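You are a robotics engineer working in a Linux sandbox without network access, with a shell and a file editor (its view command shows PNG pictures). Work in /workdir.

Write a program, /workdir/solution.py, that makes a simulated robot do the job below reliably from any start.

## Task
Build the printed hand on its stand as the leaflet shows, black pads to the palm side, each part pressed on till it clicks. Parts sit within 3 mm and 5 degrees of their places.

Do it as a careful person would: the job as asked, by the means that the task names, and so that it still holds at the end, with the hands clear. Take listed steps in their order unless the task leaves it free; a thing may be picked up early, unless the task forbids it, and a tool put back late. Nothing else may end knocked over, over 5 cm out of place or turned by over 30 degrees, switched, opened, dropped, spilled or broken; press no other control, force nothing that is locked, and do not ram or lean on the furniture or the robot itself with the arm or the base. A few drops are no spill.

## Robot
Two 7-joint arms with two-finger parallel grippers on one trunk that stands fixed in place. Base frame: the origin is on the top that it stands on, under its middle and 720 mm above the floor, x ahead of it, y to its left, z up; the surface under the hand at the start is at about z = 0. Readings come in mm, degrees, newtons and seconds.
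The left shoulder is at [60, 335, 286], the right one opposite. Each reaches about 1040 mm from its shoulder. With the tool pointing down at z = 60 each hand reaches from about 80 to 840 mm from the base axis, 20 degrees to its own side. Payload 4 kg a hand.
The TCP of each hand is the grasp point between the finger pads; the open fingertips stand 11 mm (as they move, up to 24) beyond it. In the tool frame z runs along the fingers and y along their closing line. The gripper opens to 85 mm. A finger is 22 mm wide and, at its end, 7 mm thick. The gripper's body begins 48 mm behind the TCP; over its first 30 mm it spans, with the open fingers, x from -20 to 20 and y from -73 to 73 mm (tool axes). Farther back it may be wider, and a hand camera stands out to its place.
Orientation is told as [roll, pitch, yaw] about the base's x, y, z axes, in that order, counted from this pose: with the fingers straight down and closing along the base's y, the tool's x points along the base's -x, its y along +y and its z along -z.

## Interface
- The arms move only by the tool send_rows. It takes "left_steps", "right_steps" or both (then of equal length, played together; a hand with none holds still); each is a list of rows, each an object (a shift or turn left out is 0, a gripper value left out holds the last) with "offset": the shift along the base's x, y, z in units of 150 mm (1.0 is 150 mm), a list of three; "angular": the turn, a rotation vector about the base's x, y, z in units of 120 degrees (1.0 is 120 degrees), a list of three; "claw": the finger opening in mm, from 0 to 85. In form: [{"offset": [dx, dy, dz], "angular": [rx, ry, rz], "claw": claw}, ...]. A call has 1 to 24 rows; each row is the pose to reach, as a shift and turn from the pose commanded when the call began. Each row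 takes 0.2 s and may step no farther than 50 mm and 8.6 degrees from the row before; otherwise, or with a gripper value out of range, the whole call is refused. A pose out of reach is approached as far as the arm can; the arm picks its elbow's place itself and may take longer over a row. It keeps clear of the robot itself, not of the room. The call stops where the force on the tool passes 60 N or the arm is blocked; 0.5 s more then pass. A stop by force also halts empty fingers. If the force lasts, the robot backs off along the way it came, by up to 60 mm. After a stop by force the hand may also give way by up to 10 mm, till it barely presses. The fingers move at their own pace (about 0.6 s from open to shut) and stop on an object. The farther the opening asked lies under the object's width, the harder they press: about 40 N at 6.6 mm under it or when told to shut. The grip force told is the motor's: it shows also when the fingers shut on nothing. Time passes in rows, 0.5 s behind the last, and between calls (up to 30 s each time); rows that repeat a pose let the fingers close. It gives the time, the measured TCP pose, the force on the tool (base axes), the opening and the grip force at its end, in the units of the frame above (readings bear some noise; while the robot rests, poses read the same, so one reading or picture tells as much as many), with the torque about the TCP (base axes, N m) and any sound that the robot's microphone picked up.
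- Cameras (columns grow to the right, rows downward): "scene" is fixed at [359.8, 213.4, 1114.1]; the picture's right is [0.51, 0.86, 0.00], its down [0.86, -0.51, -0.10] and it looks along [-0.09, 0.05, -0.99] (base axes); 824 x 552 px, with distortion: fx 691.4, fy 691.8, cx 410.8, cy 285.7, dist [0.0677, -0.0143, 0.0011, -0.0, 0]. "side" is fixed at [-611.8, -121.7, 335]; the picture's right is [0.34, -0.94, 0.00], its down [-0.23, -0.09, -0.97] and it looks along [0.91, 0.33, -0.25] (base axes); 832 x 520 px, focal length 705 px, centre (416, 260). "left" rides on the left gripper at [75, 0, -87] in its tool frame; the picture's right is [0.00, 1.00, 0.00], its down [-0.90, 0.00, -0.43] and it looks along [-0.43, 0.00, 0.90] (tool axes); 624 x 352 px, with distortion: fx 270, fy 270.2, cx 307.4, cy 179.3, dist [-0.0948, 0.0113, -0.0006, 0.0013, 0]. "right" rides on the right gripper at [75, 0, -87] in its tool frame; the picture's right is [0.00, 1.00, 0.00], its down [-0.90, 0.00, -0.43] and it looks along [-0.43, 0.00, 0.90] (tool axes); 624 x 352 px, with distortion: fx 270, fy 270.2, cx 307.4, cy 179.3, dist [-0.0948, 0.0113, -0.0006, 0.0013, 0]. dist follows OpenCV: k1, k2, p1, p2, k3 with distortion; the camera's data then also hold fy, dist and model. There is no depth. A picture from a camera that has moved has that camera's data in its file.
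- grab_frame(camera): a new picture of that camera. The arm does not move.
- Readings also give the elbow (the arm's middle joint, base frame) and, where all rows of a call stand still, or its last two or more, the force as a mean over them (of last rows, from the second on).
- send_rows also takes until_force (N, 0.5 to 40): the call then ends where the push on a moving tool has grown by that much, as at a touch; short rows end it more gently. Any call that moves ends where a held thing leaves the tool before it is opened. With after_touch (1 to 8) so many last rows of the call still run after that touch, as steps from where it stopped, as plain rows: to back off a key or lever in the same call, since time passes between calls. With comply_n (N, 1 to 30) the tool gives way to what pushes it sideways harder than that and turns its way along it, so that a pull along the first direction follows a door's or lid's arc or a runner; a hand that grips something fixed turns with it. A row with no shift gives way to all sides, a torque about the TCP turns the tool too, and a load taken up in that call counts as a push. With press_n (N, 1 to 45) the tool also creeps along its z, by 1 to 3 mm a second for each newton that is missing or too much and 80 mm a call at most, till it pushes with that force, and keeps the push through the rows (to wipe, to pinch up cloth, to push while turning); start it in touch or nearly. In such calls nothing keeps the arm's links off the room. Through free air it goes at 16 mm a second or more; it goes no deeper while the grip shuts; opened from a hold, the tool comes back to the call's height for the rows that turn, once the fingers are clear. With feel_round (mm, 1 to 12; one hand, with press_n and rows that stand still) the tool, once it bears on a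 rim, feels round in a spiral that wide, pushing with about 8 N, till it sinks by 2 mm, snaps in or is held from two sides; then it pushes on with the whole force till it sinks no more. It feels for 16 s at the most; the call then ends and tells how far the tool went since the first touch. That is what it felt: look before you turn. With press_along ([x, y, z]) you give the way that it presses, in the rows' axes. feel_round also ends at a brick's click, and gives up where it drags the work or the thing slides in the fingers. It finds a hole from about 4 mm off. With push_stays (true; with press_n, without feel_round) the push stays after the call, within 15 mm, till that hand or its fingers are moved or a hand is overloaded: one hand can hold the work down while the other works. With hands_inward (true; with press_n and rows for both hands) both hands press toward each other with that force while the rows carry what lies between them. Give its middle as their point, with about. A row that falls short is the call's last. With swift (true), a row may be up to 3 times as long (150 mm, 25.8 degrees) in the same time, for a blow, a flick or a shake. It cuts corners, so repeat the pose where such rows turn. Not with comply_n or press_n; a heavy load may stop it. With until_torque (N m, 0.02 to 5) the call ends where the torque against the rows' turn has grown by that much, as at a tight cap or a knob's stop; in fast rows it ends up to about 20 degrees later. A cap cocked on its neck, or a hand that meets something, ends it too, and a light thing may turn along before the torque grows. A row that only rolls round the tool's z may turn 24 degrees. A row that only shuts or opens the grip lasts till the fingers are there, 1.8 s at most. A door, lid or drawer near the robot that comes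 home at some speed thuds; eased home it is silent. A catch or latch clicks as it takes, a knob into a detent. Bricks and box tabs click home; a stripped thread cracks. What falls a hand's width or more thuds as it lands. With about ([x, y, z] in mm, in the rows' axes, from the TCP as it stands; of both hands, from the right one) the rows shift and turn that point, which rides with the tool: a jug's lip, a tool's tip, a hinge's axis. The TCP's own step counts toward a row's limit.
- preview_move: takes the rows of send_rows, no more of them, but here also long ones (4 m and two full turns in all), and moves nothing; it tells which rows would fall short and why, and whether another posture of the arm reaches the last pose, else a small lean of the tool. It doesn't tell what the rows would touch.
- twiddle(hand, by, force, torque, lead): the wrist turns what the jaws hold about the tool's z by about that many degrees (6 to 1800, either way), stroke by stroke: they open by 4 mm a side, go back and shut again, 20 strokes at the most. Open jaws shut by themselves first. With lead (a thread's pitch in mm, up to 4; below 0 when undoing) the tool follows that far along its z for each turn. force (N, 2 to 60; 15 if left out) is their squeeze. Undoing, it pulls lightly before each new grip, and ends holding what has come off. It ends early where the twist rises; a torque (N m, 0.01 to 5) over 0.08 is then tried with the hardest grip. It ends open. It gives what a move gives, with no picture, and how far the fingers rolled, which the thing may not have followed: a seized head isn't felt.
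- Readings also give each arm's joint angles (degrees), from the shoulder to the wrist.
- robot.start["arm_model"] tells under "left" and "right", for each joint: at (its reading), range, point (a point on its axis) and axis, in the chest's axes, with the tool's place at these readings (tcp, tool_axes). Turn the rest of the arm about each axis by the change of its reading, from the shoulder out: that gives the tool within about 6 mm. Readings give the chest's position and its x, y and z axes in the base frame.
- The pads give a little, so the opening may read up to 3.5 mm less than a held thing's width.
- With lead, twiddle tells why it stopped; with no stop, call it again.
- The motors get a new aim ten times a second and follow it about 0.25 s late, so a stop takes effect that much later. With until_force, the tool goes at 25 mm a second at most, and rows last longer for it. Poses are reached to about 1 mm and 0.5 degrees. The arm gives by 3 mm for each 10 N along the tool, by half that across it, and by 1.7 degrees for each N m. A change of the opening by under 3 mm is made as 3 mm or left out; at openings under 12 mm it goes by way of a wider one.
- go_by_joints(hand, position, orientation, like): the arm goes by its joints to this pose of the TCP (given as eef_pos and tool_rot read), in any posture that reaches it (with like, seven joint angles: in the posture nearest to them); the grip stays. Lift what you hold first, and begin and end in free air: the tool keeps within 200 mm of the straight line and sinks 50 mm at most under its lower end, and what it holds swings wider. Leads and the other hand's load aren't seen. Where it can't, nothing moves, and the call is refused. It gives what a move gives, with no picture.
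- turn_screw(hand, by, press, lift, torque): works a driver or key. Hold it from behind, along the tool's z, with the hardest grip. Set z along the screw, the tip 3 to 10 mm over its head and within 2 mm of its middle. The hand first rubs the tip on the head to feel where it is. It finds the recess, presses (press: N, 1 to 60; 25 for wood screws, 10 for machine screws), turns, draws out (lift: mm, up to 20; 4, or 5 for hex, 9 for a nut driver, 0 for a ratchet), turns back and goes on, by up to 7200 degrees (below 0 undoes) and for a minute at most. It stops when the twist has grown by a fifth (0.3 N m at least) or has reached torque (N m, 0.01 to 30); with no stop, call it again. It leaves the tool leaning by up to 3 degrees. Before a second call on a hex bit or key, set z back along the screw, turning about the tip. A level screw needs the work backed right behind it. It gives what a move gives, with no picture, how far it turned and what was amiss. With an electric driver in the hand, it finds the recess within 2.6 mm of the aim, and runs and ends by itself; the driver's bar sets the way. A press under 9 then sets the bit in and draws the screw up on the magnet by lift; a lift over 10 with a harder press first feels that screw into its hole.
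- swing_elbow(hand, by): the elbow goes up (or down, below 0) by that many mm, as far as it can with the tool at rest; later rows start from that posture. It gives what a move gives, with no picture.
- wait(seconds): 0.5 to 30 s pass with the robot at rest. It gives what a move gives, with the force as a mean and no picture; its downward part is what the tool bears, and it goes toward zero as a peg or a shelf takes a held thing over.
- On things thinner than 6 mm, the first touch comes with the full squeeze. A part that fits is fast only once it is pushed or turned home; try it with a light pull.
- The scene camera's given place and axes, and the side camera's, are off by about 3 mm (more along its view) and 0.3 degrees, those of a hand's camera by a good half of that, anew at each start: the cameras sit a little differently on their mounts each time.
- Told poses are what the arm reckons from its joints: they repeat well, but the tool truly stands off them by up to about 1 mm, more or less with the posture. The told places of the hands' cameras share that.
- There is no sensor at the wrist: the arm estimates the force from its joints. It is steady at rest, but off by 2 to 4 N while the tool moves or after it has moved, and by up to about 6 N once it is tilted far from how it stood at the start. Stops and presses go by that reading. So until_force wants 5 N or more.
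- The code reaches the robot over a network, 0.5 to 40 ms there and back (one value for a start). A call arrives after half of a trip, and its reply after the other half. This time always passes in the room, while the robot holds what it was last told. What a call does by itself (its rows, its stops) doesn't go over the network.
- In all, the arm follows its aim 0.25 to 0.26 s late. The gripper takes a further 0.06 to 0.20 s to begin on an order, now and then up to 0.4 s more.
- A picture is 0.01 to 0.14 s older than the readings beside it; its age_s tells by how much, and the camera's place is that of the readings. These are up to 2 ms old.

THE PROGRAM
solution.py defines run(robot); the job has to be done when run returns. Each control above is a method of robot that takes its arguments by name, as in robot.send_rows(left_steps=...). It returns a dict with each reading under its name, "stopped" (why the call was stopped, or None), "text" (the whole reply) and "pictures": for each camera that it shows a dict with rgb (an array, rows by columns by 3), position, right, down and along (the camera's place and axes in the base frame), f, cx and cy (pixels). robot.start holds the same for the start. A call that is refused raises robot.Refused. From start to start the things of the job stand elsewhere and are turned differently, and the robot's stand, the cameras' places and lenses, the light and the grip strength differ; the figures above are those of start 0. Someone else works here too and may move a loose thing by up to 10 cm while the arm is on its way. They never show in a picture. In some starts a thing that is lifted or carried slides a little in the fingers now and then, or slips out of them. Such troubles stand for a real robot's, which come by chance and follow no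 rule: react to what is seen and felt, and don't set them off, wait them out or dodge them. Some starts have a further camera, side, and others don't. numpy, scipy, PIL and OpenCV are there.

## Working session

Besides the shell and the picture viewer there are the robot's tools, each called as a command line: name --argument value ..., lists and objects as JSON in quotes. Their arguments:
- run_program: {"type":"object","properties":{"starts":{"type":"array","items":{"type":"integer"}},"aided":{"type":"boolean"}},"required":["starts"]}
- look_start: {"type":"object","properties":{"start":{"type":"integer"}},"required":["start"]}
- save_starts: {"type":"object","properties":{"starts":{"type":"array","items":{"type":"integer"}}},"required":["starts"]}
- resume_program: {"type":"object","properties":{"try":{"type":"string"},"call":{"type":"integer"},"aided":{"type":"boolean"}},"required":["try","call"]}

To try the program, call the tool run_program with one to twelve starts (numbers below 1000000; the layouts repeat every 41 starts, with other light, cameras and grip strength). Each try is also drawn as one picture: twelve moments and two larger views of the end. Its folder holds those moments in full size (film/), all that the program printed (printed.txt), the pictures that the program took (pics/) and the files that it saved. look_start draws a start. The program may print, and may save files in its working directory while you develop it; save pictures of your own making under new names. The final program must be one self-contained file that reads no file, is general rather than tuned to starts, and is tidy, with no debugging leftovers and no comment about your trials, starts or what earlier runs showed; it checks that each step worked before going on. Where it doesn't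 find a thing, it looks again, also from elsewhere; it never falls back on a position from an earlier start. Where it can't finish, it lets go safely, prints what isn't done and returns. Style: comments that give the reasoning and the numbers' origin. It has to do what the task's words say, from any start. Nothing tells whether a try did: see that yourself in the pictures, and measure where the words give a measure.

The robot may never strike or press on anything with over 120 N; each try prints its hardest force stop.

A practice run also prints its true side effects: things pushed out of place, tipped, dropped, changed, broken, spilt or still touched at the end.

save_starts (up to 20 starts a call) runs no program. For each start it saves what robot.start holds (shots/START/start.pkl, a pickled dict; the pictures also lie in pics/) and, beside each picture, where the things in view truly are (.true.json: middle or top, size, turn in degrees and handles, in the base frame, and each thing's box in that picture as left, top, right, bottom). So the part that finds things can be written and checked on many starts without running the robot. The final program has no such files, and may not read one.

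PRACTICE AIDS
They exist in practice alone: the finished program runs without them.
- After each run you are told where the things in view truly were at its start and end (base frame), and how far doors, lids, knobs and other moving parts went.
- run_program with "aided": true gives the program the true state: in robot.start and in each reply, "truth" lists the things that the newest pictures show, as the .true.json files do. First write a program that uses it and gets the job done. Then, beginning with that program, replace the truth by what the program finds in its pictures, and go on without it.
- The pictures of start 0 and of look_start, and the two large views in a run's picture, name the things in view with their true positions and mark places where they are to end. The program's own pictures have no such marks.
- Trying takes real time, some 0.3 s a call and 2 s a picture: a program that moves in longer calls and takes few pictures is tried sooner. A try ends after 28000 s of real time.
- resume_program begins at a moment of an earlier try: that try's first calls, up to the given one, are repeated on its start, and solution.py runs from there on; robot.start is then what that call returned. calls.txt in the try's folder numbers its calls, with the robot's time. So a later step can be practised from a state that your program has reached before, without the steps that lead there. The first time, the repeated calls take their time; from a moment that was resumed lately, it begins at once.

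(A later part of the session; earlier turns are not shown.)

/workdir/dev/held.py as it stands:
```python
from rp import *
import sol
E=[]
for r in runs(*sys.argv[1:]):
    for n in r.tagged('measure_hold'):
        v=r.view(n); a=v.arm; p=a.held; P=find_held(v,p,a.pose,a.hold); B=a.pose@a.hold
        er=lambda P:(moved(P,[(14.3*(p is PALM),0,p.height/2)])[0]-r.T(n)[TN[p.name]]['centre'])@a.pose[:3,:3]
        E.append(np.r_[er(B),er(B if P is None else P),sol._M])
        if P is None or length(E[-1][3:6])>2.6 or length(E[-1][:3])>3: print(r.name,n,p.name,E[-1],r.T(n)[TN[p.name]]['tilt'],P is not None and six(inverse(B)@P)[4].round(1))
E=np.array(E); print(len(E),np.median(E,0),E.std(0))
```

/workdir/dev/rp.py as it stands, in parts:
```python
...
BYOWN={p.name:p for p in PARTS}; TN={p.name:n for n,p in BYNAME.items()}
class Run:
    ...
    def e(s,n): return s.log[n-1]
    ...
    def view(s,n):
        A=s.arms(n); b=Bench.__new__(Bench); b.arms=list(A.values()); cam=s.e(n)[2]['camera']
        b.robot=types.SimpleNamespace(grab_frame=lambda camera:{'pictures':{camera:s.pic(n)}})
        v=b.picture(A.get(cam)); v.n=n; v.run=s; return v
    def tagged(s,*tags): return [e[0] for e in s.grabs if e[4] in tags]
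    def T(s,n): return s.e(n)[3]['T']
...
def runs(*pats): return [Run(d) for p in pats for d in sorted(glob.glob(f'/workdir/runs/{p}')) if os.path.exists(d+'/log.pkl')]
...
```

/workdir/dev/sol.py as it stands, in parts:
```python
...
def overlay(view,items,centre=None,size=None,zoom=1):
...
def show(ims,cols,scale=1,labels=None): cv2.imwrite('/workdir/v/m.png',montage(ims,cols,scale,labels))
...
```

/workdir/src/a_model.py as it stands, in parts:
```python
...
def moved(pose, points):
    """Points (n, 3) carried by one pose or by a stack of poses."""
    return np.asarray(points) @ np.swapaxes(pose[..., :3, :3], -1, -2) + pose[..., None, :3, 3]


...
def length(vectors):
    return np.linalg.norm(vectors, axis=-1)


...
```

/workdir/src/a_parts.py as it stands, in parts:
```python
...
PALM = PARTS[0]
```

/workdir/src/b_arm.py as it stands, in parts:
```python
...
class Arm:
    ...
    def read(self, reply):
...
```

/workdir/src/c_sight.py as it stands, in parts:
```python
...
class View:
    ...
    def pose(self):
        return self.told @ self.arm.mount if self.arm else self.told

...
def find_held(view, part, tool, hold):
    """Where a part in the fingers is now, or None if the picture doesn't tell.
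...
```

run_program --starts '[0,12,26,14,17,25,33,37,1,5,9,28]' --aided true

```text
start 0: the program ran to its end; ended at 798 s after 423 calls; force stops 0; side effects: none; picture: runs/015_start0/film.png
truly, at the start (base frame, mm): white palm middle [518.0, 511.0, 47.0], turned -157.0 degrees; long yellow link middle [209.0, -182.0, 21.0], turned -134.0 degrees; long green link middle [430.0, 159.0, 25.0], turned 125.0 degrees; long blue link middle [251.0, 248.0, 26.0], turned 81.0 degrees; long orange link middle [187.0, -37.0, 24.0], turned 19.0 degrees; red thumb link middle [437.0, 356.0, 22.0], turned 140.0 degrees; short yellow link middle [371.0, 452.0, 16.0], turned -134.0 degrees; short green link middle [123.0, 75.0, 18.0], turned -20.0 degrees; short blue link middle [291.0, 88.0, 19.0], turned 54.0 degrees; short orange link middle [223.0, -8.0, 18.0], turned 95.0 degrees; red thumb tip middle [194.0, 79.0, 15.0], turned 107.0 degrees; yellow fingertip middle [-30.0, -108.0, 12.0], turned 102.0 degrees; green fingertip middle [371.0, 367.0, 13.0], turned 154.0 degrees; blue fingertip middle [498.0, 251.0, 13.0], turned 42.0 degrees; orange fingertip middle [191.0, 166.0, 13.0], turned 18.0 degrees; leaflet middle [552.0, 79.0, 133.0], turned -139.0 degrees
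truly, at the end (base frame, mm): white palm middle [285.0, 190.0, 73.0], turned -135.0 degrees; long yellow link middle [320.0, 225.0, 131.0], turned -135.0 degrees; long green link middle [303.0, 208.0, 135.0], turned -135.0 degrees; long blue link middle [287.0, 192.0, 136.0], turned -135.0 degrees; long orange link middle [270.0, 175.0, 134.0], turned -134.0 degrees; red thumb link middle [250.0, 155.0, 88.0], turned -135.0 degrees; short yellow link middle [320.0, 225.0, 157.0], turned -135.0 degrees; short green link middle [303.0, 208.0, 167.0], turned -136.0 degrees; short blue link middle [208.0, 19.0, 9.0], turned -153.0 degrees; short orange link middle [270.0, 175.0, 166.0], turned -135.0 degrees; red thumb tip middle [250.0, 155.0, 115.0], turned -135.0 degrees; yellow fingertip middle [99.0, -124.0, 12.0], turned 120.0 degrees; green fingertip middle [374.0, 347.0, 13.0], turned 151.0 degrees; blue fingertip middle [496.0, 272.0, 13.0], turned 58.0 degrees; orange fingertip middle [149.0, 176.0, 13.0], turned 30.0 degrees
Setback: stopped (right hand): the held thing left the tool; the commanded pose is now the measured one.
Setback: stopped (right hand): the held thing left the tool; the commanded pose is now the measured one.
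Setback: stopped (left hand): the held thing left the tool; the commanded pose is now the measured one.
Setback: the short blue link can't be gripped where it is.
Setback: the short blue link can't be gripped where it is.
Stopped: the short blue link isn't on after 8 tries.
Not pressed on: short blue link, yellow fingertip, orange fingertip, green fingertip, blue fingertip.
built 10 clock 798.4 real 1368 cpu 89

start 12: the program ran to its end; ended at 776 s after 354 calls; force stops 0; side effects: none; picture: runs/015_start12/film.png
truly, at the start (base frame, mm): white palm middle [323.0, 492.0, 47.0], turned -22.0 degrees; long yellow link middle [186.0, 71.0, 21.0], turned -176.0 degrees; long green link middle [241.0, 176.0, 25.0], turned 4.0 degrees; long blue link middle [280.0, -197.0, 26.0], turned 71.0 degrees; long orange link middle [221.0, -366.0, 24.0], turned 29.0 degrees; red thumb link middle [336.0, 151.0, 22.0], turned 144.0 degrees; short yellow link middle [184.0, -90.0, 16.0], turned -134.0 degrees; short green link middle [287.0, -137.0, 18.0], turned -142.0 degrees; short blue link middle [327.0, -215.0, 19.0], turned -127.0 degrees; short orange link middle [165.0, -229.0, 18.0], turned 173.0 degrees; red thumb tip middle [395.0, -307.0, 15.0], turned -32.0 degrees; yellow fingertip middle [188.0, -10.0, 12.0], turned -149.0 degrees; green fingertip middle [298.0, 282.0, 13.0], turned -20.0 degrees; blue fingertip middle [290.0, 358.0, 13.0], turned 53.0 degrees; orange fingertip middle [89.0, 28.0, 13.0], turned -143.0 degrees; leaflet middle [536.0, 5.0, 133.0], turned -89.0 degrees
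truly, at the end (base frame, mm): white palm middle [267.0, 36.0, 73.0], turned -90.0 degrees; long yellow link middle [267.0, 85.0, 131.0], turned -90.0 degrees; long green link middle [267.0, 62.0, 135.0], turned -90.0 degrees; long blue link middle [267.0, 38.0, 136.0], turned -90.0 degrees; long orange link middle [267.0, 15.0, 134.0], turned -90.0 degrees; red thumb link middle [267.0, -14.0, 88.0], turned -90.0 degrees; short yellow link middle [267.0, 85.0, 157.0], turned -90.0 degrees; short green link middle [287.0, -137.0, 18.0], turned -142.0 degrees; short blue link middle [327.0, -215.0, 19.0], turned -127.0 degrees; short orange link middle [398.0, -92.0, 11.0], turned -50.0 degrees; red thumb tip middle [267.0, -14.0, 115.0], turned -89.0 degrees; yellow fingertip middle [188.0, -10.0, 12.0], turned -149.0 degrees; green fingertip middle [298.0, 282.0, 13.0], turned -20.0 degrees; blue fingertip middle [290.0, 358.0, 13.0], turned 53.0 degrees; orange fingertip middle [89.0, 28.0, 13.0], turned -143.0 degrees
Setback: the thumb tip isn't where it was.
Setback: stopped (left hand): the held thing left the tool; the commanded pose is now the measured one.
Setback: the fingers didn't close squarely on the short orange link.
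Setback: the short orange link isn't where it was.
Setback: the fingers didn't close squarely on the short orange link.
Setback: the short orange link isn't where it was.
Setback: the fingers didn't close squarely on the short orange link.
Setback: the fingers didn't close squarely on the short orange link.
Setback: the fingers didn't close squarely on the short orange link.
Stopped: the short orange link isn't on after 8 tries.
Not pressed on: short orange link, short green link, short blue link, yellow fingertip, orange fingertip, green fingertip, blue fingertip.
built 8 clock 775.8 real 1220 cpu 81

start 26: the program ran to its end; ended at 2994 s after 1048 calls; force stops 0; side effects: none; picture: runs/015_start26/film.png
truly, at the start (base frame, mm): white palm middle [273.0, 470.0, 47.0], turned -55.0 degrees; long yellow link middle [90.0, -196.0, 21.0], turned -116.0 degrees; long green link middle [531.0, 383.0, 25.0], turned -37.0 degrees; long blue link middle [165.0, 81.0, 26.0], turned -34.0 degrees; long orange link middle [128.0, -134.0, 24.0], turned -127.0 degrees; red thumb link middle [353.0, 179.0, 22.0], turned -137.0 degrees; short yellow link middle [218.0, 329.0, 16.0], turned 90.0 degrees; short green link middle [229.0, 32.0, 18.0], turned -75.0 degrees; short blue link middle [13.0, -248.0, 19.0], turned 45.0 degrees; short orange link middle [16.0, -150.0, 18.0], turned -65.0 degrees; red thumb tip middle [-57.0, -123.0, 15.0], turned -155.0 degrees; yellow fingertip middle [-98.0, 16.0, 12.0], turned -149.0 degrees; green fingertip middle [131.0, 241.0, 13.0], turned 42.0 degrees; blue fingertip middle [326.0, 106.0, 13.0], turned -123.0 degrees; orange fingertip middle [155.0, -46.0, 13.0], turned -105.0 degrees; leaflet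 middle [433.0, -20.0, 133.0], turned -141.0 degrees
truly, at the end (base frame, mm): white palm middle [214.0, 120.0, 73.0], turned -135.0 degrees; long yellow link middle [249.0, 154.0, 131.0], turned -136.0 degrees; long green link middle [232.0, 138.0, 135.0], turned -135.0 degrees; long blue link middle [165.0, 81.0, 26.0], turned -34.0 degrees; long orange link middle [199.0, 104.0, 134.0], turned -135.0 degrees; red thumb link middle [179.0, 85.0, 88.0], turned -135.0 degrees; short yellow link middle [218.0, 329.0, 16.0], turned 90.0 degrees; short green link middle [229.0, 32.0, 18.0], turned -75.0 degrees; short blue link middle [13.0, -248.0, 19.0], turned 45.0 degrees; short orange link middle [16.0, -150.0, 18.0], turned -65.0 degrees; red thumb tip middle [179.0, 85.0, 115.0], turned -136.0 degrees; yellow fingertip middle [-98.0, 16.0, 12.0], turned -149.0 degrees; green fingertip middle [131.0, 241.0, 13.0], turned 42.0 degrees; blue fingertip middle [326.0, 106.0, 13.0], turned -123.0 degrees; orange fingertip middle [155.0, -46.0, 13.0], turned -105.0 degrees; leaflet middle [433.0, -20.0, 133.0], turned -141.0 degrees
Setback: the thumb tip isn't where it was.
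Setback: the long blue link isn't to be found.
Setback: the long blue link isn't to be found.
Setback: the long blue link isn't to be found.
Setback: the right arm finds no way to its rest.
Setback: the long blue link isn't to be found.
Setback: the long blue link isn't to be found.
Setback: the right arm finds no way to its rest.
Setback: the long blue link isn't to be found.
Stopped: the long blue link isn't on after 8 tries.
Not pressed on: long blue link, short yellow link, short orange link, short green link, short blue link, yellow fingertip, orange fingertip, green fingertip, blue fingertip.
built 6 clock 2993.7 real 4044 cpu 719

start 14: the program ran to its end; ended at 2002 s after 807 calls; force stops 0; side effects: none; picture: runs/015_start14/film.png
truly, at the start (base frame, mm): white palm middle [240.0, 455.0, 47.0], turned -13.0 degrees; long yellow link middle [99.0, -77.0, 21.0], turned 29.0 degrees; long green link middle [637.0, 276.0, 25.0], turned -51.0 degrees; long blue link middle [415.0, 181.0, 26.0], turned 103.0 degrees; long orange link middle [231.0, 45.0, 24.0], turned 15.0 degrees; red thumb link middle [422.0, 452.0, 22.0], turned -18.0 degrees; short yellow link middle [543.0, 258.0, 16.0], turned 155.0 degrees; short green link middle [124.0, 126.0, 18.0], turned 30.0 degrees; short blue link middle [-16.0, 76.0, 19.0], turned -40.0 degrees; short orange link middle [49.0, -231.0, 18.0], turned -177.0 degrees; red thumb tip middle [74.0, 203.0, 15.0], turned 14.0 degrees; yellow fingertip middle [252.0, 298.0, 12.0], turned -92.0 degrees; green fingertip middle [147.0, 171.0, 13.0], turned 84.0 degrees; blue fingertip middle [498.0, 306.0, 13.0], turned -117.0 degrees; orange fingertip middle [368.0, 91.0, 13.0], turned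 36.0 degrees; leaflet middle [481.0, -4.0, 133.0], turned -138.0 degrees
truly, at the end (base frame, mm): white palm middle [285.0, 190.0, 73.0], turned -135.0 degrees; long yellow link middle [320.0, 225.0, 131.0], turned -134.0 degrees; long green link middle [303.0, 208.0, 135.0], turned -136.0 degrees; long blue link middle [287.0, 192.0, 136.0], turned -135.0 degrees; long orange link middle [270.0, 175.0, 134.0], turned -136.0 degrees; red thumb link middle [250.0, 155.0, 88.0], turned -135.0 degrees; short yellow link middle [320.0, 225.0, 157.0], turned -135.0 degrees; short green link middle [80.0, 25.0, 11.0], turned -47.0 degrees; short blue link middle [-16.0, 76.0, 19.0], turned -40.0 degrees; short orange link middle [270.0, 175.0, 166.0], turned -135.0 degrees; red thumb tip middle [250.0, 155.0, 115.0], turned -135.0 degrees; yellow fingertip middle [252.0, 298.0, 12.0], turned -92.0 degrees; green fingertip middle [147.0, 171.0, 13.0], turned 84.0 degrees; blue fingertip middle [498.0, 306.0, 13.0], turned -117.0 degrees; orange fingertip middle [368.0, 91.0, 13.0], turned 36.0 degrees; leaflet middle [481.0, -4.0, 133.0], turned -138.0 degrees
Setback: stopped (right hand): the held thing left the tool; the commanded pose is now the measured one.
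Setback: the fingers didn't close squarely on the short green link.
Setback: the fingers didn't close squarely on the short green link.
Setback: the fingers didn't close squarely on the short green link.
Setback: the right arm finds no way to its rest.
Setback: the fingers didn't close squarely on the short green link.
Setback: the fingers didn't close squarely on the short green link.
Setback: the short green link isn't to be found.
Stopped: the short green link isn't on after 8 tries.
Not pressed on: short green link, short blue link, yellow fingertip, orange fingertip, green fingertip, blue fingertip.
built 9 clock 2002.3 real 2683 cpu 385

start 17: the program ran to its end; ended at 875 s after 448 calls; force stops 0; side effects: none; picture: runs/015_start17/film.png
truly, at the start (base frame, mm): white palm middle [505.0, 367.0, 47.0], turned 20.0 degrees; long yellow link middle [381.0, 175.0, 21.0], turned 136.0 degrees; long green link middle [348.0, 323.0, 25.0], turned 87.0 degrees; long blue link middle [51.0, 102.0, 26.0], turned -42.0 degrees; long orange link middle [265.0, 20.0, 24.0], turned -12.0 degrees; red thumb link middle [404.0, 312.0, 22.0], turned -27.0 degrees; short yellow link middle [596.0, 498.0, 16.0], turned 74.0 degrees; short green link middle [361.0, 85.0, 18.0], turned -133.0 degrees; short blue link middle [164.0, 265.0, 19.0], turned -89.0 degrees; short orange link middle [326.0, 109.0, 18.0], turned -4.0 degrees; red thumb tip middle [72.0, -58.0, 15.0], turned 47.0 degrees; yellow fingertip middle [121.0, -23.0, 12.0], turned -139.0 degrees; green fingertip middle [391.0, 229.0, 13.0], turned 59.0 degrees; blue fingertip middle [237.0, 274.0, 13.0], turned -37.0 degrees; orange fingertip middle [304.0, 354.0, 13.0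], turned 65.0 degrees; leaflet middle [503.0, -9.0, 133.0], turned -127.0 degrees
truly, at the end (base frame, mm): white palm middle [285.0, 190.0, 73.0], turned -135.0 degrees; long yellow link middle [320.0, 225.0, 131.0], turned -135.0 degrees; long green link middle [303.0, 208.0, 135.0], turned -135.0 degrees; long blue link middle [287.0, 192.0, 136.0], turned -134.0 degrees; long orange link middle [270.0, 175.0, 134.0], turned -135.0 degrees; red thumb link middle [250.0, 155.0, 88.0], turned -135.0 degrees; short yellow link middle [320.0, 225.0, 157.0], turned -135.0 degrees; short green link middle [303.0, 208.0, 167.0], turned -135.0 degrees; short blue link middle [287.0, 192.0, 171.0], turned -134.0 degrees; short orange link middle [270.0, 175.0, 166.0], turned -135.0 degrees; red thumb tip middle [250.0, 155.0, 115.0], turned -135.0 degrees; yellow fingertip middle [320.0, 225.0, 174.0], turned -135.0 degrees; green fingertip middle [303.0, 208.0, 188.0], turned -136.0 degrees; blue fingertip middle [287.0, 192.0, 193.0], turned -134.0 degrees; orange fingertip middle [270.0, 175.0, 186.0], turned -136.0 degrees; leaflet middle [503.0, -9.0, 133.0], turned -127.0 degrees
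Setback: the thumb tip isn't where it was.
Setback: stopped (right hand): the held thing left the tool; the commanded pose is now the measured one.
The hand is built.
built 15 clock 875.2 real 1422 cpu 66

start 25: the program ran to its end; ended at 798 s after 404 calls; force stops 0; side effects: none; picture: runs/015_start25/film.png
truly, at the start (base frame, mm): white palm middle [450.0, 300.0, 47.0], turned -118.0 degrees; long yellow link middle [318.0, 313.0, 21.0], turned -86.0 degrees; long green link middle [363.0, 146.0, 25.0], turned 112.0 degrees; long blue link middle [105.0, -144.0, 26.0], turned -69.0 degrees; long orange link middle [168.0, 112.0, 24.0], turned 12.0 degrees; red thumb link middle [295.0, 102.0, 22.0], turned 165.0 degrees; short yellow link middle [428.0, 359.0, 16.0], turned 129.0 degrees; short green link middle [115.0, 238.0, 18.0], turned 23.0 degrees; short blue link middle [42.0, -149.0, 19.0], turned -151.0 degrees; short orange link middle [136.0, -30.0, 18.0], turned 34.0 degrees; red thumb tip middle [114.0, 45.0, 15.0], turned 133.0 degrees; yellow fingertip middle [-29.0, 70.0, 12.0], turned 167.0 degrees; green fingertip middle [426.0, 199.0, 13.0], turned -145.0 degrees; blue fingertip middle [263.0, 493.0, 13.0], turned 130.0 degrees; orange fingertip middle [596.0, 312.0, 13.0], turned -104.0 degrees; leaflet middle [471.0, -28.0, 133.0], turned -122.0 degrees
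truly, at the end (base frame, mm): white palm middle [285.0, 190.0, 73.0], turned -135.0 degrees; long yellow link middle [320.0, 225.0, 131.0], turned -134.0 degrees; long green link middle [303.0, 208.0, 135.0], turned -135.0 degrees; long blue link middle [287.0, 192.0, 136.0], turned -135.0 degrees; long orange link middle [270.0, 175.0, 134.0], turned -135.0 degrees; red thumb link middle [250.0, 155.0, 88.0], turned -135.0 degrees; short yellow link middle [320.0, 225.0, 157.0], turned -135.0 degrees; short green link middle [303.0, 208.0, 167.0], turned -135.0 degrees; short blue link middle [287.0, 192.0, 171.0], turned -135.0 degrees; short orange link middle [270.0, 175.0, 166.0], turned -135.0 degrees; red thumb tip middle [250.0, 155.0, 115.0], turned -135.0 degrees; yellow fingertip middle [320.0, 225.0, 174.0], turned -135.0 degrees; green fingertip middle [303.0, 208.0, 188.0], turned -135.0 degrees; blue fingertip middle [287.0, 192.0, 193.0], turned -135.0 degrees; orange fingertip middle [270.0, 175.0, 186.0], turned -135.0 degrees; leaflet middle [471.0, -28.0, 133.0], turned -122.0 degrees
The hand is built.
built 15 clock 798.3 real 1374 cpu 76

start 33: the program ran to its end; ended at 1180 s after 559 calls; force stops 0; side effects: none; picture: runs/015_start33/film.png
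truly, at the start (base frame, mm): white palm middle [197.0, -21.0, 47.0], turned -125.0 degrees; long yellow link middle [425.0, -579.0, 21.0], turned 129.0 degrees; long green link middle [210.0, -95.0, 25.0], turned 67.0 degrees; long blue link middle [376.0, -343.0, 26.0], turned -7.0 degrees; long orange link middle [589.0, -472.0, 24.0], turned 21.0 degrees; red thumb link middle [250.0, -389.0, 22.0], turned -26.0 degrees; short yellow link middle [211.0, -361.0, 16.0], turned 119.0 degrees; short green link middle [467.0, -298.0, 18.0], turned -95.0 degrees; short blue link middle [277.0, -533.0, 19.0], turned -164.0 degrees; short orange link middle [513.0, -546.0, 18.0], turned 111.0 degrees; red thumb tip middle [406.0, -247.0, 15.0], turned 115.0 degrees; yellow fingertip middle [361.0, -429.0, 12.0], turned -64.0 degrees; green fingertip middle [114.0, -192.0, 13.0], turned -74.0 degrees; blue fingertip middle [75.0, 13.0, 13.0], turned 139.0 degrees; orange fingertip middle [62.0, -84.0, 13.0], turned -15.0 degrees; leaflet middle [528.0, -156.0, 133.0], turned -49.0 degrees
truly, at the end (base frame, mm): white palm middle [305.0, -281.0, 73.0], turned -45.0 degrees; long yellow link middle [270.0, -246.0, 131.0], turned -45.0 degrees; long green link middle [287.0, -262.0, 135.0], turned -45.0 degrees; long blue link middle [303.0, -279.0, 136.0], turned -45.0 degrees; long orange link middle [320.0, -296.0, 134.0], turned -45.0 degrees; red thumb link middle [340.0, -316.0, 88.0], turned -45.0 degrees; short yellow link middle [270.0, -246.0, 157.0], turned -45.0 degrees; short green link middle [287.0, -262.0, 167.0], turned -45.0 degrees; short blue link middle [303.0, -279.0, 171.0], turned -45.0 degrees; short orange link middle [320.0, -296.0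, 166.0], turned -45.0 degrees; red thumb tip middle [340.0, -316.0, 115.0], turned -45.0 degrees; yellow fingertip middle [270.0, -246.0, 174.0], turned -44.0 degrees; green fingertip middle [287.0, -262.0, 188.0], turned -45.0 degrees; blue fingertip middle [303.0, -279.0, 193.0], turned -45.0 degrees; orange fingertip middle [320.0, -296.0, 186.0], turned -45.0 degrees
Setback: the short orange link isn't where it was.
Setback: the blue fingertip isn't where it was.
Setback: the blue fingertip isn't where it was.
Setback: the blue fingertip isn't where it was.
Setback: the blue fingertip isn't where it was.
Setback: the blue fingertip isn't where it was.
The hand is built.
built 15 clock 1179.6 real 1800 cpu 156

start 37: the program ran to its end; ended at 785 s after 396 calls; force stops 0; side effects: none; picture: runs/015_start37/film.png
truly, at the start (base frame, mm): white palm middle [238.0, 395.0, 47.0], turned -82.0 degrees; long yellow link middle [128.0, 50.0, 21.0], turned -102.0 degrees; long green link middle [377.0, 277.0, 25.0], turned -162.0 degrees; long blue link middle [62.0, -131.0, 26.0], turned 108.0 degrees; long orange link middle [-34.0, -67.0, 24.0], turned 68.0 degrees; red thumb link middle [206.0, 100.0, 22.0], turned 37.0 degrees; short yellow link middle [427.0, 350.0, 16.0], turned 39.0 degrees; short green link middle [-9.0, 95.0, 18.0], turned -120.0 degrees; short blue link middle [366.0, 112.0, 19.0], turned -140.0 degrees; short orange link middle [39.0, 102.0, 18.0], turned -109.0 degrees; red thumb tip middle [79.0, 222.0, 15.0], turned 176.0 degrees; yellow fingertip middle [152.0, 130.0, 12.0], turned 30.0 degrees; green fingertip middle [253.0, -27.0, 13.0], turned -69.0 degrees; blue fingertip middle [260.0, 298.0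, 13.0], turned -75.0 degrees; orange fingertip middle [509.0, 264.0, 13.0], turned 168.0 degrees; leaflet middle [446.0, -58.0, 133.0], turned -125.0 degrees
truly, at the end (base frame, mm): white palm middle [285.0, 190.0, 73.0], turned -135.0 degrees; long yellow link middle [320.0, 225.0, 131.0], turned -135.0 degrees; long green link middle [303.0, 208.0, 135.0], turned -135.0 degrees; long blue link middle [287.0, 192.0, 136.0], turned -135.0 degrees; long orange link middle [270.0, 175.0, 134.0], turned -135.0 degrees; red thumb link middle [250.0, 155.0, 88.0], turned -135.0 degrees; short yellow link middle [320.0, 225.0, 157.0], turned -135.0 degrees; short green link middle [303.0, 208.0, 167.0], turned -135.0 degrees; short blue link middle [287.0, 192.0, 171.0], turned -135.0 degrees; short orange link middle [270.0, 175.0, 166.0], turned -135.0 degrees; red thumb tip middle [250.0, 155.0, 115.0], turned -135.0 degrees; yellow fingertip middle [320.0, 225.0, 174.0], turned -135.0 degrees; green fingertip middle [303.0, 208.0, 188.0], turned -135.0 degrees; blue fingertip middle [287.0, 192.0, 193.0], turned -135.0 degrees; orange fingertip middle [270.0, 175.0, 186.0], turned -135.0 degrees; leaflet middle [446.0, -58.0, 133.0], turned -125.0 degrees
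The hand is built.
built 15 clock 784.5 real 1327 cpu 69

start 1: the program ran to its end; ended at 1028 s after 467 calls; force stops 0; side effects: none; picture: runs/015_start1/film.png
truly, at the start (base frame, mm): white palm middle [382.0, 571.0, 47.0], turned -25.0 degrees; long yellow link middle [67.0, -95.0, 21.0], turned -112.0 degrees; long green link middle [387.0, 336.0, 25.0], turned 161.0 degrees; long blue link middle [115.0, 247.0, 26.0], turned -123.0 degrees; long orange link middle [42.0, -250.0, 24.0], turned 23.0 degrees; red thumb link middle [287.0, 320.0, 22.0], turned -93.0 degrees; short yellow link middle [416.0, 268.0, 16.0], turned -81.0 degrees; short green link middle [332.0, -63.0, 18.0], turned -167.0 degrees; short blue link middle [162.0, -1.0, 19.0], turned 60.0 degrees; short orange link middle [90.0, 2.0, 18.0], turned -118.0 degrees; red thumb tip middle [293.0, 2.0, 15.0], turned 94.0 degrees; yellow fingertip middle [247.0, -43.0, 12.0], turned 29.0 degrees; green fingertip middle [71.0, 189.0, 13.0], turned 174.0 degrees; blue fingertip middle [574.0, 498.0, 13.0], turned 41.0 degrees; orange fingertip middle [273.0, 374.0, 13.0], turned -137.0 degrees; leaflet middle [578.0, 94.0, 133.0], turned -154.0 degrees
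truly, at the end (base frame, mm): white palm middle [285.0, 190.0, 73.0], turned -135.0 degrees; long yellow link middle [320.0, 225.0, 131.0], turned -135.0 degrees; long green link middle [303.0, 208.0, 135.0], turned -135.0 degrees; long blue link middle [287.0, 192.0, 136.0], turned -135.0 degrees; long orange link middle [270.0, 175.0, 134.0], turned -135.0 degrees; red thumb link middle [250.0, 155.0, 88.0], turned -135.0 degrees; short yellow link middle [320.0, 225.0, 157.0], turned -136.0 degrees; short green link middle [303.0, 208.0, 167.0], turned -135.0 degrees; short blue link middle [287.0, 192.0, 171.0], turned -136.0 degrees; short orange link middle [270.0, 175.0, 166.0], turned -135.0 degrees; red thumb tip middle [250.0, 155.0, 115.0], turned -135.0 degrees; yellow fingertip middle [320.0, 225.0, 174.0], turned -135.0 degrees; green fingertip middle [303.0, 208.0, 188.0], turned -135.0 degrees; blue fingertip middle [287.0, 192.0, 193.0], turned -135.0 degrees; orange fingertip middle [270.0, 175.0, 186.0], turned -135.0 degrees
The hand is built.
built 15 clock 1027.5 real 1599 cpu 102

start 5: the program ran to its end; ended at 1384 s after 729 calls; force stops 0; side effects: none; picture: runs/015_start5/film.png
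truly, at the start (base frame, mm): white palm middle [505.0, 181.0, 47.0], turned -114.0 degrees; long yellow link middle [198.0, -267.0, 21.0], turned -15.0 degrees; long green link middle [381.0, -211.0, 25.0], turned 47.0 degrees; long blue link middle [293.0, -408.0, 26.0], turned -62.0 degrees; long orange link middle [372.0, -332.0, 24.0], turned 3.0 degrees; red thumb link middle [235.0, 35.0, 22.0], turned 10.0 degrees; short yellow link middle [122.0, 85.0, 16.0], turned 129.0 degrees; short green link middle [241.0, -474.0, 18.0], turned 119.0 degrees; short blue link middle [265.0, -259.0, 19.0], turned -84.0 degrees; short orange link middle [390.0, -458.0, 18.0], turned -53.0 degrees; red thumb tip middle [215.0, -398.0, 15.0], turned 120.0 degrees; yellow fingertip middle [187.0, -505.0, 12.0], turned -99.0 degrees; green fingertip middle [387.0, -124.0, 13.0], turned 152.0 degrees; blue fingertip middle [194.0, 217.0, 13.0], turned -62.0 degrees; orange fingertip middle [202.0, -350.0, 13.0], turned -93.0 degrees; leaflet middle [540.0, -268.0, 133.0], turned -90.0 degrees
truly, at the end (base frame, mm): white palm middle [267.0, -164.0, 73.0], turned -90.0 degrees; long yellow link middle [267.0, -115.0, 131.0], turned -90.0 degrees; long green link middle [267.0, -138.0, 135.0], turned -89.0 degrees; long blue link middle [267.0, -162.0, 136.0], turned -89.0 degrees; long orange link middle [267.0, -185.0, 134.0], turned -90.0 degrees; red thumb link middle [267.0, -214.0, 88.0], turned -90.0 degrees; short yellow link middle [267.0, -115.0, 157.0], turned -90.0 degrees; short green link middle [267.0, -138.0, 167.0], turned -89.0 degrees; short blue link middle [267.0, -162.0, 171.0], turned -90.0 degrees; short orange link middle [267.0, -185.0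, 166.0], turned -91.0 degrees; red thumb tip middle [267.0, -214.0, 115.0], turned -90.0 degrees; yellow fingertip middle [267.0, -115.0, 174.0], turned -90.0 degrees; green fingertip middle [267.0, -138.0, 188.0], turned -89.0 degrees; blue fingertip middle [267.0, -162.0, 193.0], turned -90.0 degrees; orange fingertip middle [267.0, -185.0, 186.0], turned -91.0 degrees
Setback: the blue fingertip didn't click.
Setback: the blue fingertip didn't click.
Setback: the blue fingertip didn't click.
Setback: the blue fingertip didn't click.
Setback: the blue fingertip didn't click.
Setback: the blue fingertip didn't click.
Setback: the blue fingertip didn't click.
The hand is built.
built 15 clock 1383.7 real 2116 cpu 101

start 9: the program ran to its end; ended at 915 s after 466 calls; force stops 0; side effects: none; picture: runs/015_start9/film.png
truly, at the start (base frame, mm): white palm middle [376.0, 453.0, 47.0], turned 149.0 degrees; long yellow link middle [365.0, 275.0, 21.0], turned 59.0 degrees; long green link middle [298.0, 77.0, 25.0], turned 19.0 degrees; long blue link middle [217.0, 126.0, 26.0], turned 136.0 degrees; long orange link middle [100.0, -207.0, 24.0], turned 21.0 degrees; red thumb link middle [378.0, 152.0, 22.0], turned -64.0 degrees; short yellow link middle [579.0, 406.0, 16.0], turned -166.0 degrees; short green link middle [245.0, -79.0, 18.0], turned -140.0 degrees; short blue link middle [328.0, 365.0, 19.0], turned 103.0 degrees; short orange link middle [173.0, 81.0, 18.0], turned 80.0 degrees; red thumb tip middle [39.0, 149.0, 15.0], turned 31.0 degrees; yellow fingertip middle [165.0, -116.0, 12.0], turned 118.0 degrees; green fingertip middle [259.0, 478.0, 13.0], turned -157.0 degrees; blue fingertip middle [498.0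, 421.0, 13.0], turned 12.0 degrees; orange fingertip middle [216.0, 245.0, 13.0], turned 73.0 degrees; leaflet middle [504.0, 22.0, 133.0], turned -129.0 degrees
truly, at the end (base frame, mm): white palm middle [285.0, 190.0, 73.0], turned -135.0 degrees; long yellow link middle [320.0, 225.0, 131.0], turned -135.0 degrees; long green link middle [303.0, 208.0, 135.0], turned -134.0 degrees; long blue link middle [287.0, 192.0, 136.0], turned -135.0 degrees; long orange link middle [270.0, 175.0, 135.0], turned -135.0 degrees; red thumb link middle [250.0, 155.0, 88.0], turned -135.0 degrees; short yellow link middle [320.0, 225.0, 157.0], turned -134.0 degrees; short green link middle [303.0, 208.0, 167.0], turned -135.0 degrees; short blue link middle [287.0, 192.0, 171.0], turned -134.0 degrees; short orange link middle [25.0, 182.0, 11.0], turned 86.0 degrees; red thumb tip middle [250.0, 155.0, 115.0], turned -135.0 degrees; yellow fingertip middle [320.0, 225.0, 174.0], turned -135.0 degrees; green fingertip middle [412.0, 597.0, 13.0], turned -154.0 degrees; blue fingertip middle [498.0, 421.0, 13.0], turned 0.0 degrees; orange fingertip middle [223.0, 462.0, 9.0], turned 167.0 degrees; tape roll middle [266.0, -450.0, 562.0], turned -135.0 degrees
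Setback: the orange fingertip didn't click.
Setback: the orange fingertip can't be gripped where it is.
Setback: the orange fingertip can't be gripped where it is.
Setback: the orange fingertip can't be gripped where it is.
Setback: the orange fingertip can't be gripped where it is.
Stopped: the orange fingertip isn't on after 8 tries.
Not pressed on: orange fingertip, green fingertip, blue fingertip.
built 12 clock 914.6 real 1565 cpu 104

start 28: the program ran to its end; ended at 1050 s after 508 calls; force stops 0; side effects: none; picture: runs/015_start28/film.png
truly, at the start (base frame, mm): white palm middle [173.0, 591.0, 47.0], turned 176.0 degrees; long yellow link middle [127.0, 196.0, 21.0], turned 149.0 degrees; long green link middle [23.0, 247.0, 25.0], turned -53.0 degrees; long blue link middle [120.0, -250.0, 26.0], turned -16.0 degrees; long orange link middle [329.0, -310.0, 24.0], turned 76.0 degrees; red thumb link middle [302.0, 143.0, 22.0], turned -125.0 degrees; short yellow link middle [86.0, 180.0, 16.0], turned 144.0 degrees; short green link middle [371.0, -130.0, 18.0], turned 98.0 degrees; short blue link middle [137.0, 149.0, 19.0], turned 24.0 degrees; short orange link middle [196.0, -343.0, 18.0], turned 175.0 degrees; red thumb tip middle [270.0, -22.0, 15.0], turned 178.0 degrees; yellow fingertip middle [235.0, -120.0, 12.0], turned -167.0 degrees; green fingertip middle [291.0, 187.0, 13.0], turned -161.0 degrees; blue fingertip middle [86.0, 86.0, 13.0], turned -180.0 degrees; orange fingertip middle [191.0, 301.0, 13.0], turned 38.0 degrees; leaflet middle [478.0, 160.0, 133.0], turned -87.0 degrees
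truly, at the end (base frame, mm): white palm middle [217.0, 86.0, 73.0], turned -90.0 degrees; long yellow link middle [217.0, 135.0, 131.0], turned -90.0 degrees; long green link middle [217.0, 112.0, 135.0], turned -90.0 degrees; long blue link middle [217.0, 88.0, 136.0], turned -90.0 degrees; long orange link middle [217.0, 65.0, 134.0], turned -90.0 degrees; red thumb link middle [217.0, 36.0, 88.0], turned -90.0 degrees; short yellow link middle [217.0, 135.0, 157.0], turned -90.0 degrees; short green link middle [217.0, 112.0, 167.0], turned -90.0 degrees; short blue link middle [217.0, 88.0, 171.0], turned -90.0 degrees; short orange link middle [217.0, 65.0, 166.0], turned -90.0 degrees; red thumb tip middle [217.0, 36.0, 115.0], turned -90.0 degrees; yellow fingertip middle [217.0, 135.0, 174.0], turned -90.0 degrees; green fingertip middle [217.0, 112.0, 188.0], turned -91.0 degrees; blue fingertip middle [217.0, 88.0, 193.0], turned -90.0 degrees; orange fingertip middle [217.0, 65.0, 186.0], turned -90.0 degrees
Setback: the green fingertip isn't where it was.
Setback: the blue fingertip didn't click.
The hand is built.
built 15 clock 1050.0 real 1662 cpu 88
```

```bash
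cd /workdir
f(){ awk -v a=$2 -v b=$3 '{n=substr($1,2)+0} n>=a&&n<=b' runs/015_start$1/out.txt | grep -v "'heard': 'snap'}$" | cut -c1-${4:-135}; }; grep -H "left the tool" runs/015_*/out.txt | grep reply | sed 's/runs.015_//; s/out.txt//; s/stopped.*tool//' | cut -c1-120; grep -n "short orange" runs/015_start9/out.txt | cut -c1-60 | head -8; grep "didn't click" runs/015_start{5,28}/out.txt | cut -c1-50
```

```text
start0/:[159 347]   reply go_by_joints {''}
start0/:[228 455]   reply go_by_joints {''}
start0/:[310 600]   reply go_by_joints {''}
start12/:[227 510]   reply go_by_joints {''}
start14/:[310 614]   reply go_by_joints {''}
start17/:[301 610]   reply go_by_joints {''}
16:[58 157]     short orange link err[-0.5 -0.1 -0.5] yaw-0 
115:[239 481] survey short orange link  sure 7+8
118:[247 495] lift True short orange link left lean0 skew0 o
123:[255 512] press_on short orange link err[-0.7  0.5 -0.9]
runs/015_start5/out.txt:[494 1002] SETBACK the blu
runs/015_start5/out.txt:[531 1063] SETBACK the blu
runs/015_start5/out.txt:[562 1115] SETBACK the blu
runs/015_start5/out.txt:[592 1160] SETBACK the blu
runs/015_start5/out.txt:[625 1224] SETBACK the blu
runs/015_start5/out.txt:[660 1275] SETBACK the blu
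runs/015_start5/out.txt:[693 1321] SETBACK the blu
runs/015_start28/out.txt:[472 990] SETBACK the blu
```

```bash
cd /workdir && export OMP_NUM_THREADS=1 OPENBLAS_NUM_THREADS=1 && cat > /tmp/t.py <<'EOF'
import sys; sys.path.insert(0,'/workdir/dev')
from rp import *
for r in runs('015*'):
    o=open(r.dir+'/out.txt').read(); L=[]
    for n in r.tagged('measure_hold'):
        s=r.e(n)[5][r.e(n)[2]['camera']]; p=BYOWN[s[4]]; t=r.T(n)[TN[p.name]]
        d=(t['centre']-moved(s[0]@s[3],[(14.3*(p is PALM),0,p.height/2)])[0])@s[0][:3,:3]
        if length(d)>2.8 or t['tilt']>3: L.append(f"{n}:{p.colour[0]}{p.step} {d.round(1).tolist()} t{t['tilt']} lean{np.degrees(np.arccos(min(1,-s[0][2,2]))):.0f}")
    print(r.name,'on',o.count('press_on'),'feel',o.count('FEEL'),'refused',o.count('REFUSED'),'insp',o.count('inspect'),'| '+'; '.join(L))
EOF
python /tmp/t.py
```

```text
015_0 on 10 feel 0 refused 0 insp 20 | 350:y7 [2.0, 0.0, 3.7] t0 lean0
015_1 on 15 feel 5 refused 0 insp 25 | 
015_12 on 8 feel 3 refused 0 insp 32 | 137:y5 [0.6, 1.6, 2.5] t0 lean0; 191:b5 [0.4, -0.3, 2.8] t0 lean0
015_14 on 9 feel 2 refused 0 insp 83 | 
015_17 on 15 feel 6 refused 0 insp 22 | 
015_25 on 15 feel 5 refused 0 insp 21 | 
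015_26 on 6 feel 0 refused 0 insp 237 | 
015_28 on 15 feel 5 refused 0 insp 26 | 477:b7 [0.3, -0.8, -1.3] t10 lean12
015_33 on 15 feel 3 refused 0 insp 34 | 
015_37 on 15 feel 4 refused 0 insp 18 | 
015_5 on 15 feel 4 refused 0 insp 39 | 499:b7 [0.3, -0.7, 2.2] t12 lean12; 630:b7 [0.3, -0.1, -0.4] t12 lean12
015_9 on 12 feel 3 refused 0 insp 33 | 
```

```bash
cd /workdir && cat > dev/f.sh <<'EOF'
#!/bin/bash
# f.sh run from to [width]
awk -v a=$2 -v b=$3 '{n=substr($1,2)+0} n>=a&&n<=b' /workdir/runs/$1/out.txt | grep -v "'heard': 'snap'}$" | cut -c1-${4:-135}
EOF
chmod +x dev/f.sh; dev/f.sh 015_start9 247 255 170; echo; dev/f.sh 015_start9 345 400 150 | grep -v inspect | tail -22; echo; dev/f.sh 015_start5 484 499 190; echo;  dev/f.sh 015_start28 462 472 190
```

```text
[247 495] lift True short orange link left lean0 skew0 open36.0 cost11 w18.4
[249 501] measure_hold err[-0.4  0.6 -0.5] yaw0 tilt0/1 0.33/1 change [ 0.4  0.2 -0.3] w18.4
[252 506] touch True at [ 0.4 -0.2  1.8] F[1.0, 1.7, 2.6]
[253 509] press None at [0.3 0.1 0.6] F[-3.2, 4.7, 28.0]
[255 512] press_on short orange link err[-0.7  0.5 -0.9] yaw0 tilt0/0

[345 681]   reply send_rows {'the right tool went since the first touch': [-0.1, 0.9, -0.6]}
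[345 681] press None at [-1.9 -0.6  5.6] F[2.5, -7.5, 8.4]
[346 684] press None at [-2.3 -0.8  5.3] F[0.7, -11.7, 28.4]
[347 686] press None at [-2.2 -0.8  5.2] F[0.0, -13.4, 35.6]
[349 690]   reply send_rows {'heard': 'pop, pop, thud'}
[349 690] SETBACK the orange fingertip didn't click
[353 699]   reply send_rows {'heard': 'thud'}
[375 749] search None 405 o7?9,184 o?225,456 sure 2+12
[381 763] survey orange fingertip o7?9,184 sure 3+12
[384 771] recheck err[ 0.3 -0.4 -0.5] yaw1 tilt0/0 0.14
[386 774] recheck err[ 0.4 -0.2 -0.5] yaw0 tilt0/0 0.17
[388 776] lift True green fingertip left lean-15 skew0 open36.0 cost15 w18.8
[391 779] measure_hold err[ 0.2 -0.2 -0.3] yaw0 tilt0/0 0.19/1 change [ 0.  1. -0.] w18.8
[396 786] set_down o7?9,184 g7?350,522 sure 2+12
[397 786] survey orange fingertip o7?9,184 g7?350,522 sure 2+12
[400 795] recheck err[0.7 0.8 0. ] yaw-0 tilt0/0 0.16

[484 980] lift True blue fingertip right lean0 skew0 open36.0 cost1 w18.7
[486 983] measure_hold err[0.1 0.1 0.7] yaw-0 tilt12/0 0.48/9 change [  2.3   1.1 -11.8] w18.7
[489 988] touch True at [-0.1  0.  12.2] F[0.9, 0.4, 0.6]
[490 993]   reply send_rows {'stopped': 'stopped in row 5 (right hand): it sank and bears again, or is held from two sides', 'the right tool went since the first touch': [0.4, -3.0, -7.6]}
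[490 993] press FEEL at [2.7 0.7 4.5] F[0.9, 0.6, 0.4]
[491 996] press None at [2.6 1.2 4.2] F[-5.2, -2.1, 27.7]
[492 999] press None at [2.7 1.1 3.9] F[-7.3, -2.4, 35.4]
[494 1002]   reply send_rows {'heard': 'pop'}
[494 1002] SETBACK the blue fingertip didn't click
[499 1009] measure_hold err[0.5 0.5 0.9] yaw0 tilt0/12 0.37/7 change [-0.3 -1.1  0.1] w18.5

[464 971] measure_hold err[ 0.1  0.2 -1.2] yaw1 tilt12/0 0.49/9 change [  2.8  -0.6 -11.9] w18.3
[467 975] touch True at [ 0.8  0.4 10.5] F[-0.9, 0.6, 2.3]
[468 980]   reply send_rows {'stopped': 'stopped in row 5 (left hand): it sank and bears again, or is held from two sides', 'the left tool went since the first touch': [-1.1, -2.4, -7.7]}
[468 980] press FEEL at [ 3.3 -0.5  2.6] F[-0.1, 0.2, 3.7]
[469 983] press None at [ 3.9 -0.3  2.1] F[-2.7, 4.8, 28.9]
[470 986] press None at [ 3.4 -0.3  1.5] F[-3.1, 6.3, 35.1]
[472 990]   reply send_rows {'heard': 'pop, pop'}
[472 990] SETBACK the blue fingertip didn't click
```

```bash
cd /workdir && export OMP_NUM_THREADS=1 OPENBLAS_NUM_THREADS=1 && dev/f.sh 015_start9 330 345 170; grep -H "pop\|snap, " runs/015*/out.txt | sed 's/runs.015_//; s/out.txt//; s/reply send_rows//' | tr '\n' ' '; cat > /tmp/t.py <<'EOF'
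import sys; sys.path.insert(0,'/workdir/dev')
from rp import *
ims=[]
for nm,n in (('015_start9',342),('015_start5',486),('015_start28',464),('015_start12',137),('015_start12',191),('015_start0',350)):
    r=Run(nm); n=max(k for k in r.file if k<=n); v=r.view(n); a=v.arm; p=a.held; P=find_held(v,p,a.pose,a.hold); v.blinds=[]
    ims.append(overlay(v,[(p.pieces,a.pose@a.hold,(255,0,255))]+[(p.pieces,P,(255,255,255))]*(P is not None),moved(a.pose@a.hold,[p.middle])[0],120,3))
show(ims,3)
r=Run('015_start9')
for e in r.log[341:350]:
    if e[1]=='send_rows': print(e[0],{k:v for k,v in e[2].items() if 'steps' not in k},e[3]['right_eef_pos'],e[3]['right_tool_rot'],e[3]['right_grip_width'],e[3]['right_ft_torque'])
EOF
python /tmp/t.py
```

```text
[330 639] survey orange fingertip  sure 3+12
[334 644] recheck err[ 0.6  0.2 -0.5] yaw-1 tilt0/0 0.19
[336 647] recheck err[ 0.1  0.1 -0.5] yaw-0 tilt0/0 0.11
[338 649] lift True orange fingertip right lean0 skew0 open36.0 cost36 w18.4
[341 659] measure_hold err[-0.3  0.1  2.6] yaw-0 tilt12/0 0.43/9 change [-2.4  2.9 11.8] w18.4
[344 664] touch True at [-1.5 -0.1  6.5] F[-0.2, 0.6, 1.4]
[345 681]   reply send_rows {'the right tool went since the first touch': [-0.1, 0.9, -0.6]}
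[345 681] press None at [-1.9 -0.6  5.6] F[2.5, -7.5, 8.4]
start28/:[472 990]    {'heard': 'pop, pop'} start28/:[504 1039]    {'heard': 'snap, snap, snap'} start5/:[494 1002]    {'heard': 'pop'} start5/:[726 1376]    {'heard': 'snap, snap'} start9/:[349 690]    {'heard': 'pop, pop, thud'} 342 {} [272.7, 176.8, 259.4] [0.1, 11.7, 44.7] 18.4 [0.1, 0.2, -0.01]
343 {'until_force': 8} [272.2, 177.4, 213.1] [0.1, 11.7, 44.7] 18.4 [-0.07, 0.12, 0.14]
344 {'until_force': 6} [273.2, 178.5, 203.8] [0.1, 11.6, 44.9] 18.4 [0.13, -0.05, 0.11]
345 {'press_n': 20, 'press_along': [0, 0, -1], 'feel_round': 5} [273.0, 179.4, 202.9] [-0.5, 11.7, 45.2] 18.4 [-0.15, -0.16, -0.05]
346 {'press_n': 28, 'press_along': [0, 0, -1]} [273.1, 179.6, 202.6] [-0.3, 11.4, 45.3] 18.4 [-0.31, -0.11, -0.04]
347 {'press_n': 36, 'press_along': [0, 0, -1]} [273.0, 179.5, 202.5] [-0.3, 11.2, 45.3] 18.4 [-0.34, -0.12, -0.02]
348 {'until_force': 8} [272.8, 179.4, 202.4] [-0.3, 11.2, 45.3] 18.4 [-0.16, -0.18, -0.01]
349 {} [268.8, 180.1, 243.4] [0.2, 12.5, 44.9] 18.4 [-0.01, 0.06, -0.2]
350 {} [268.8, 180.0, 243.1] [0.2, 12.5, 44.9] 18.4 [-0.03, 0.09, -0.2]
```

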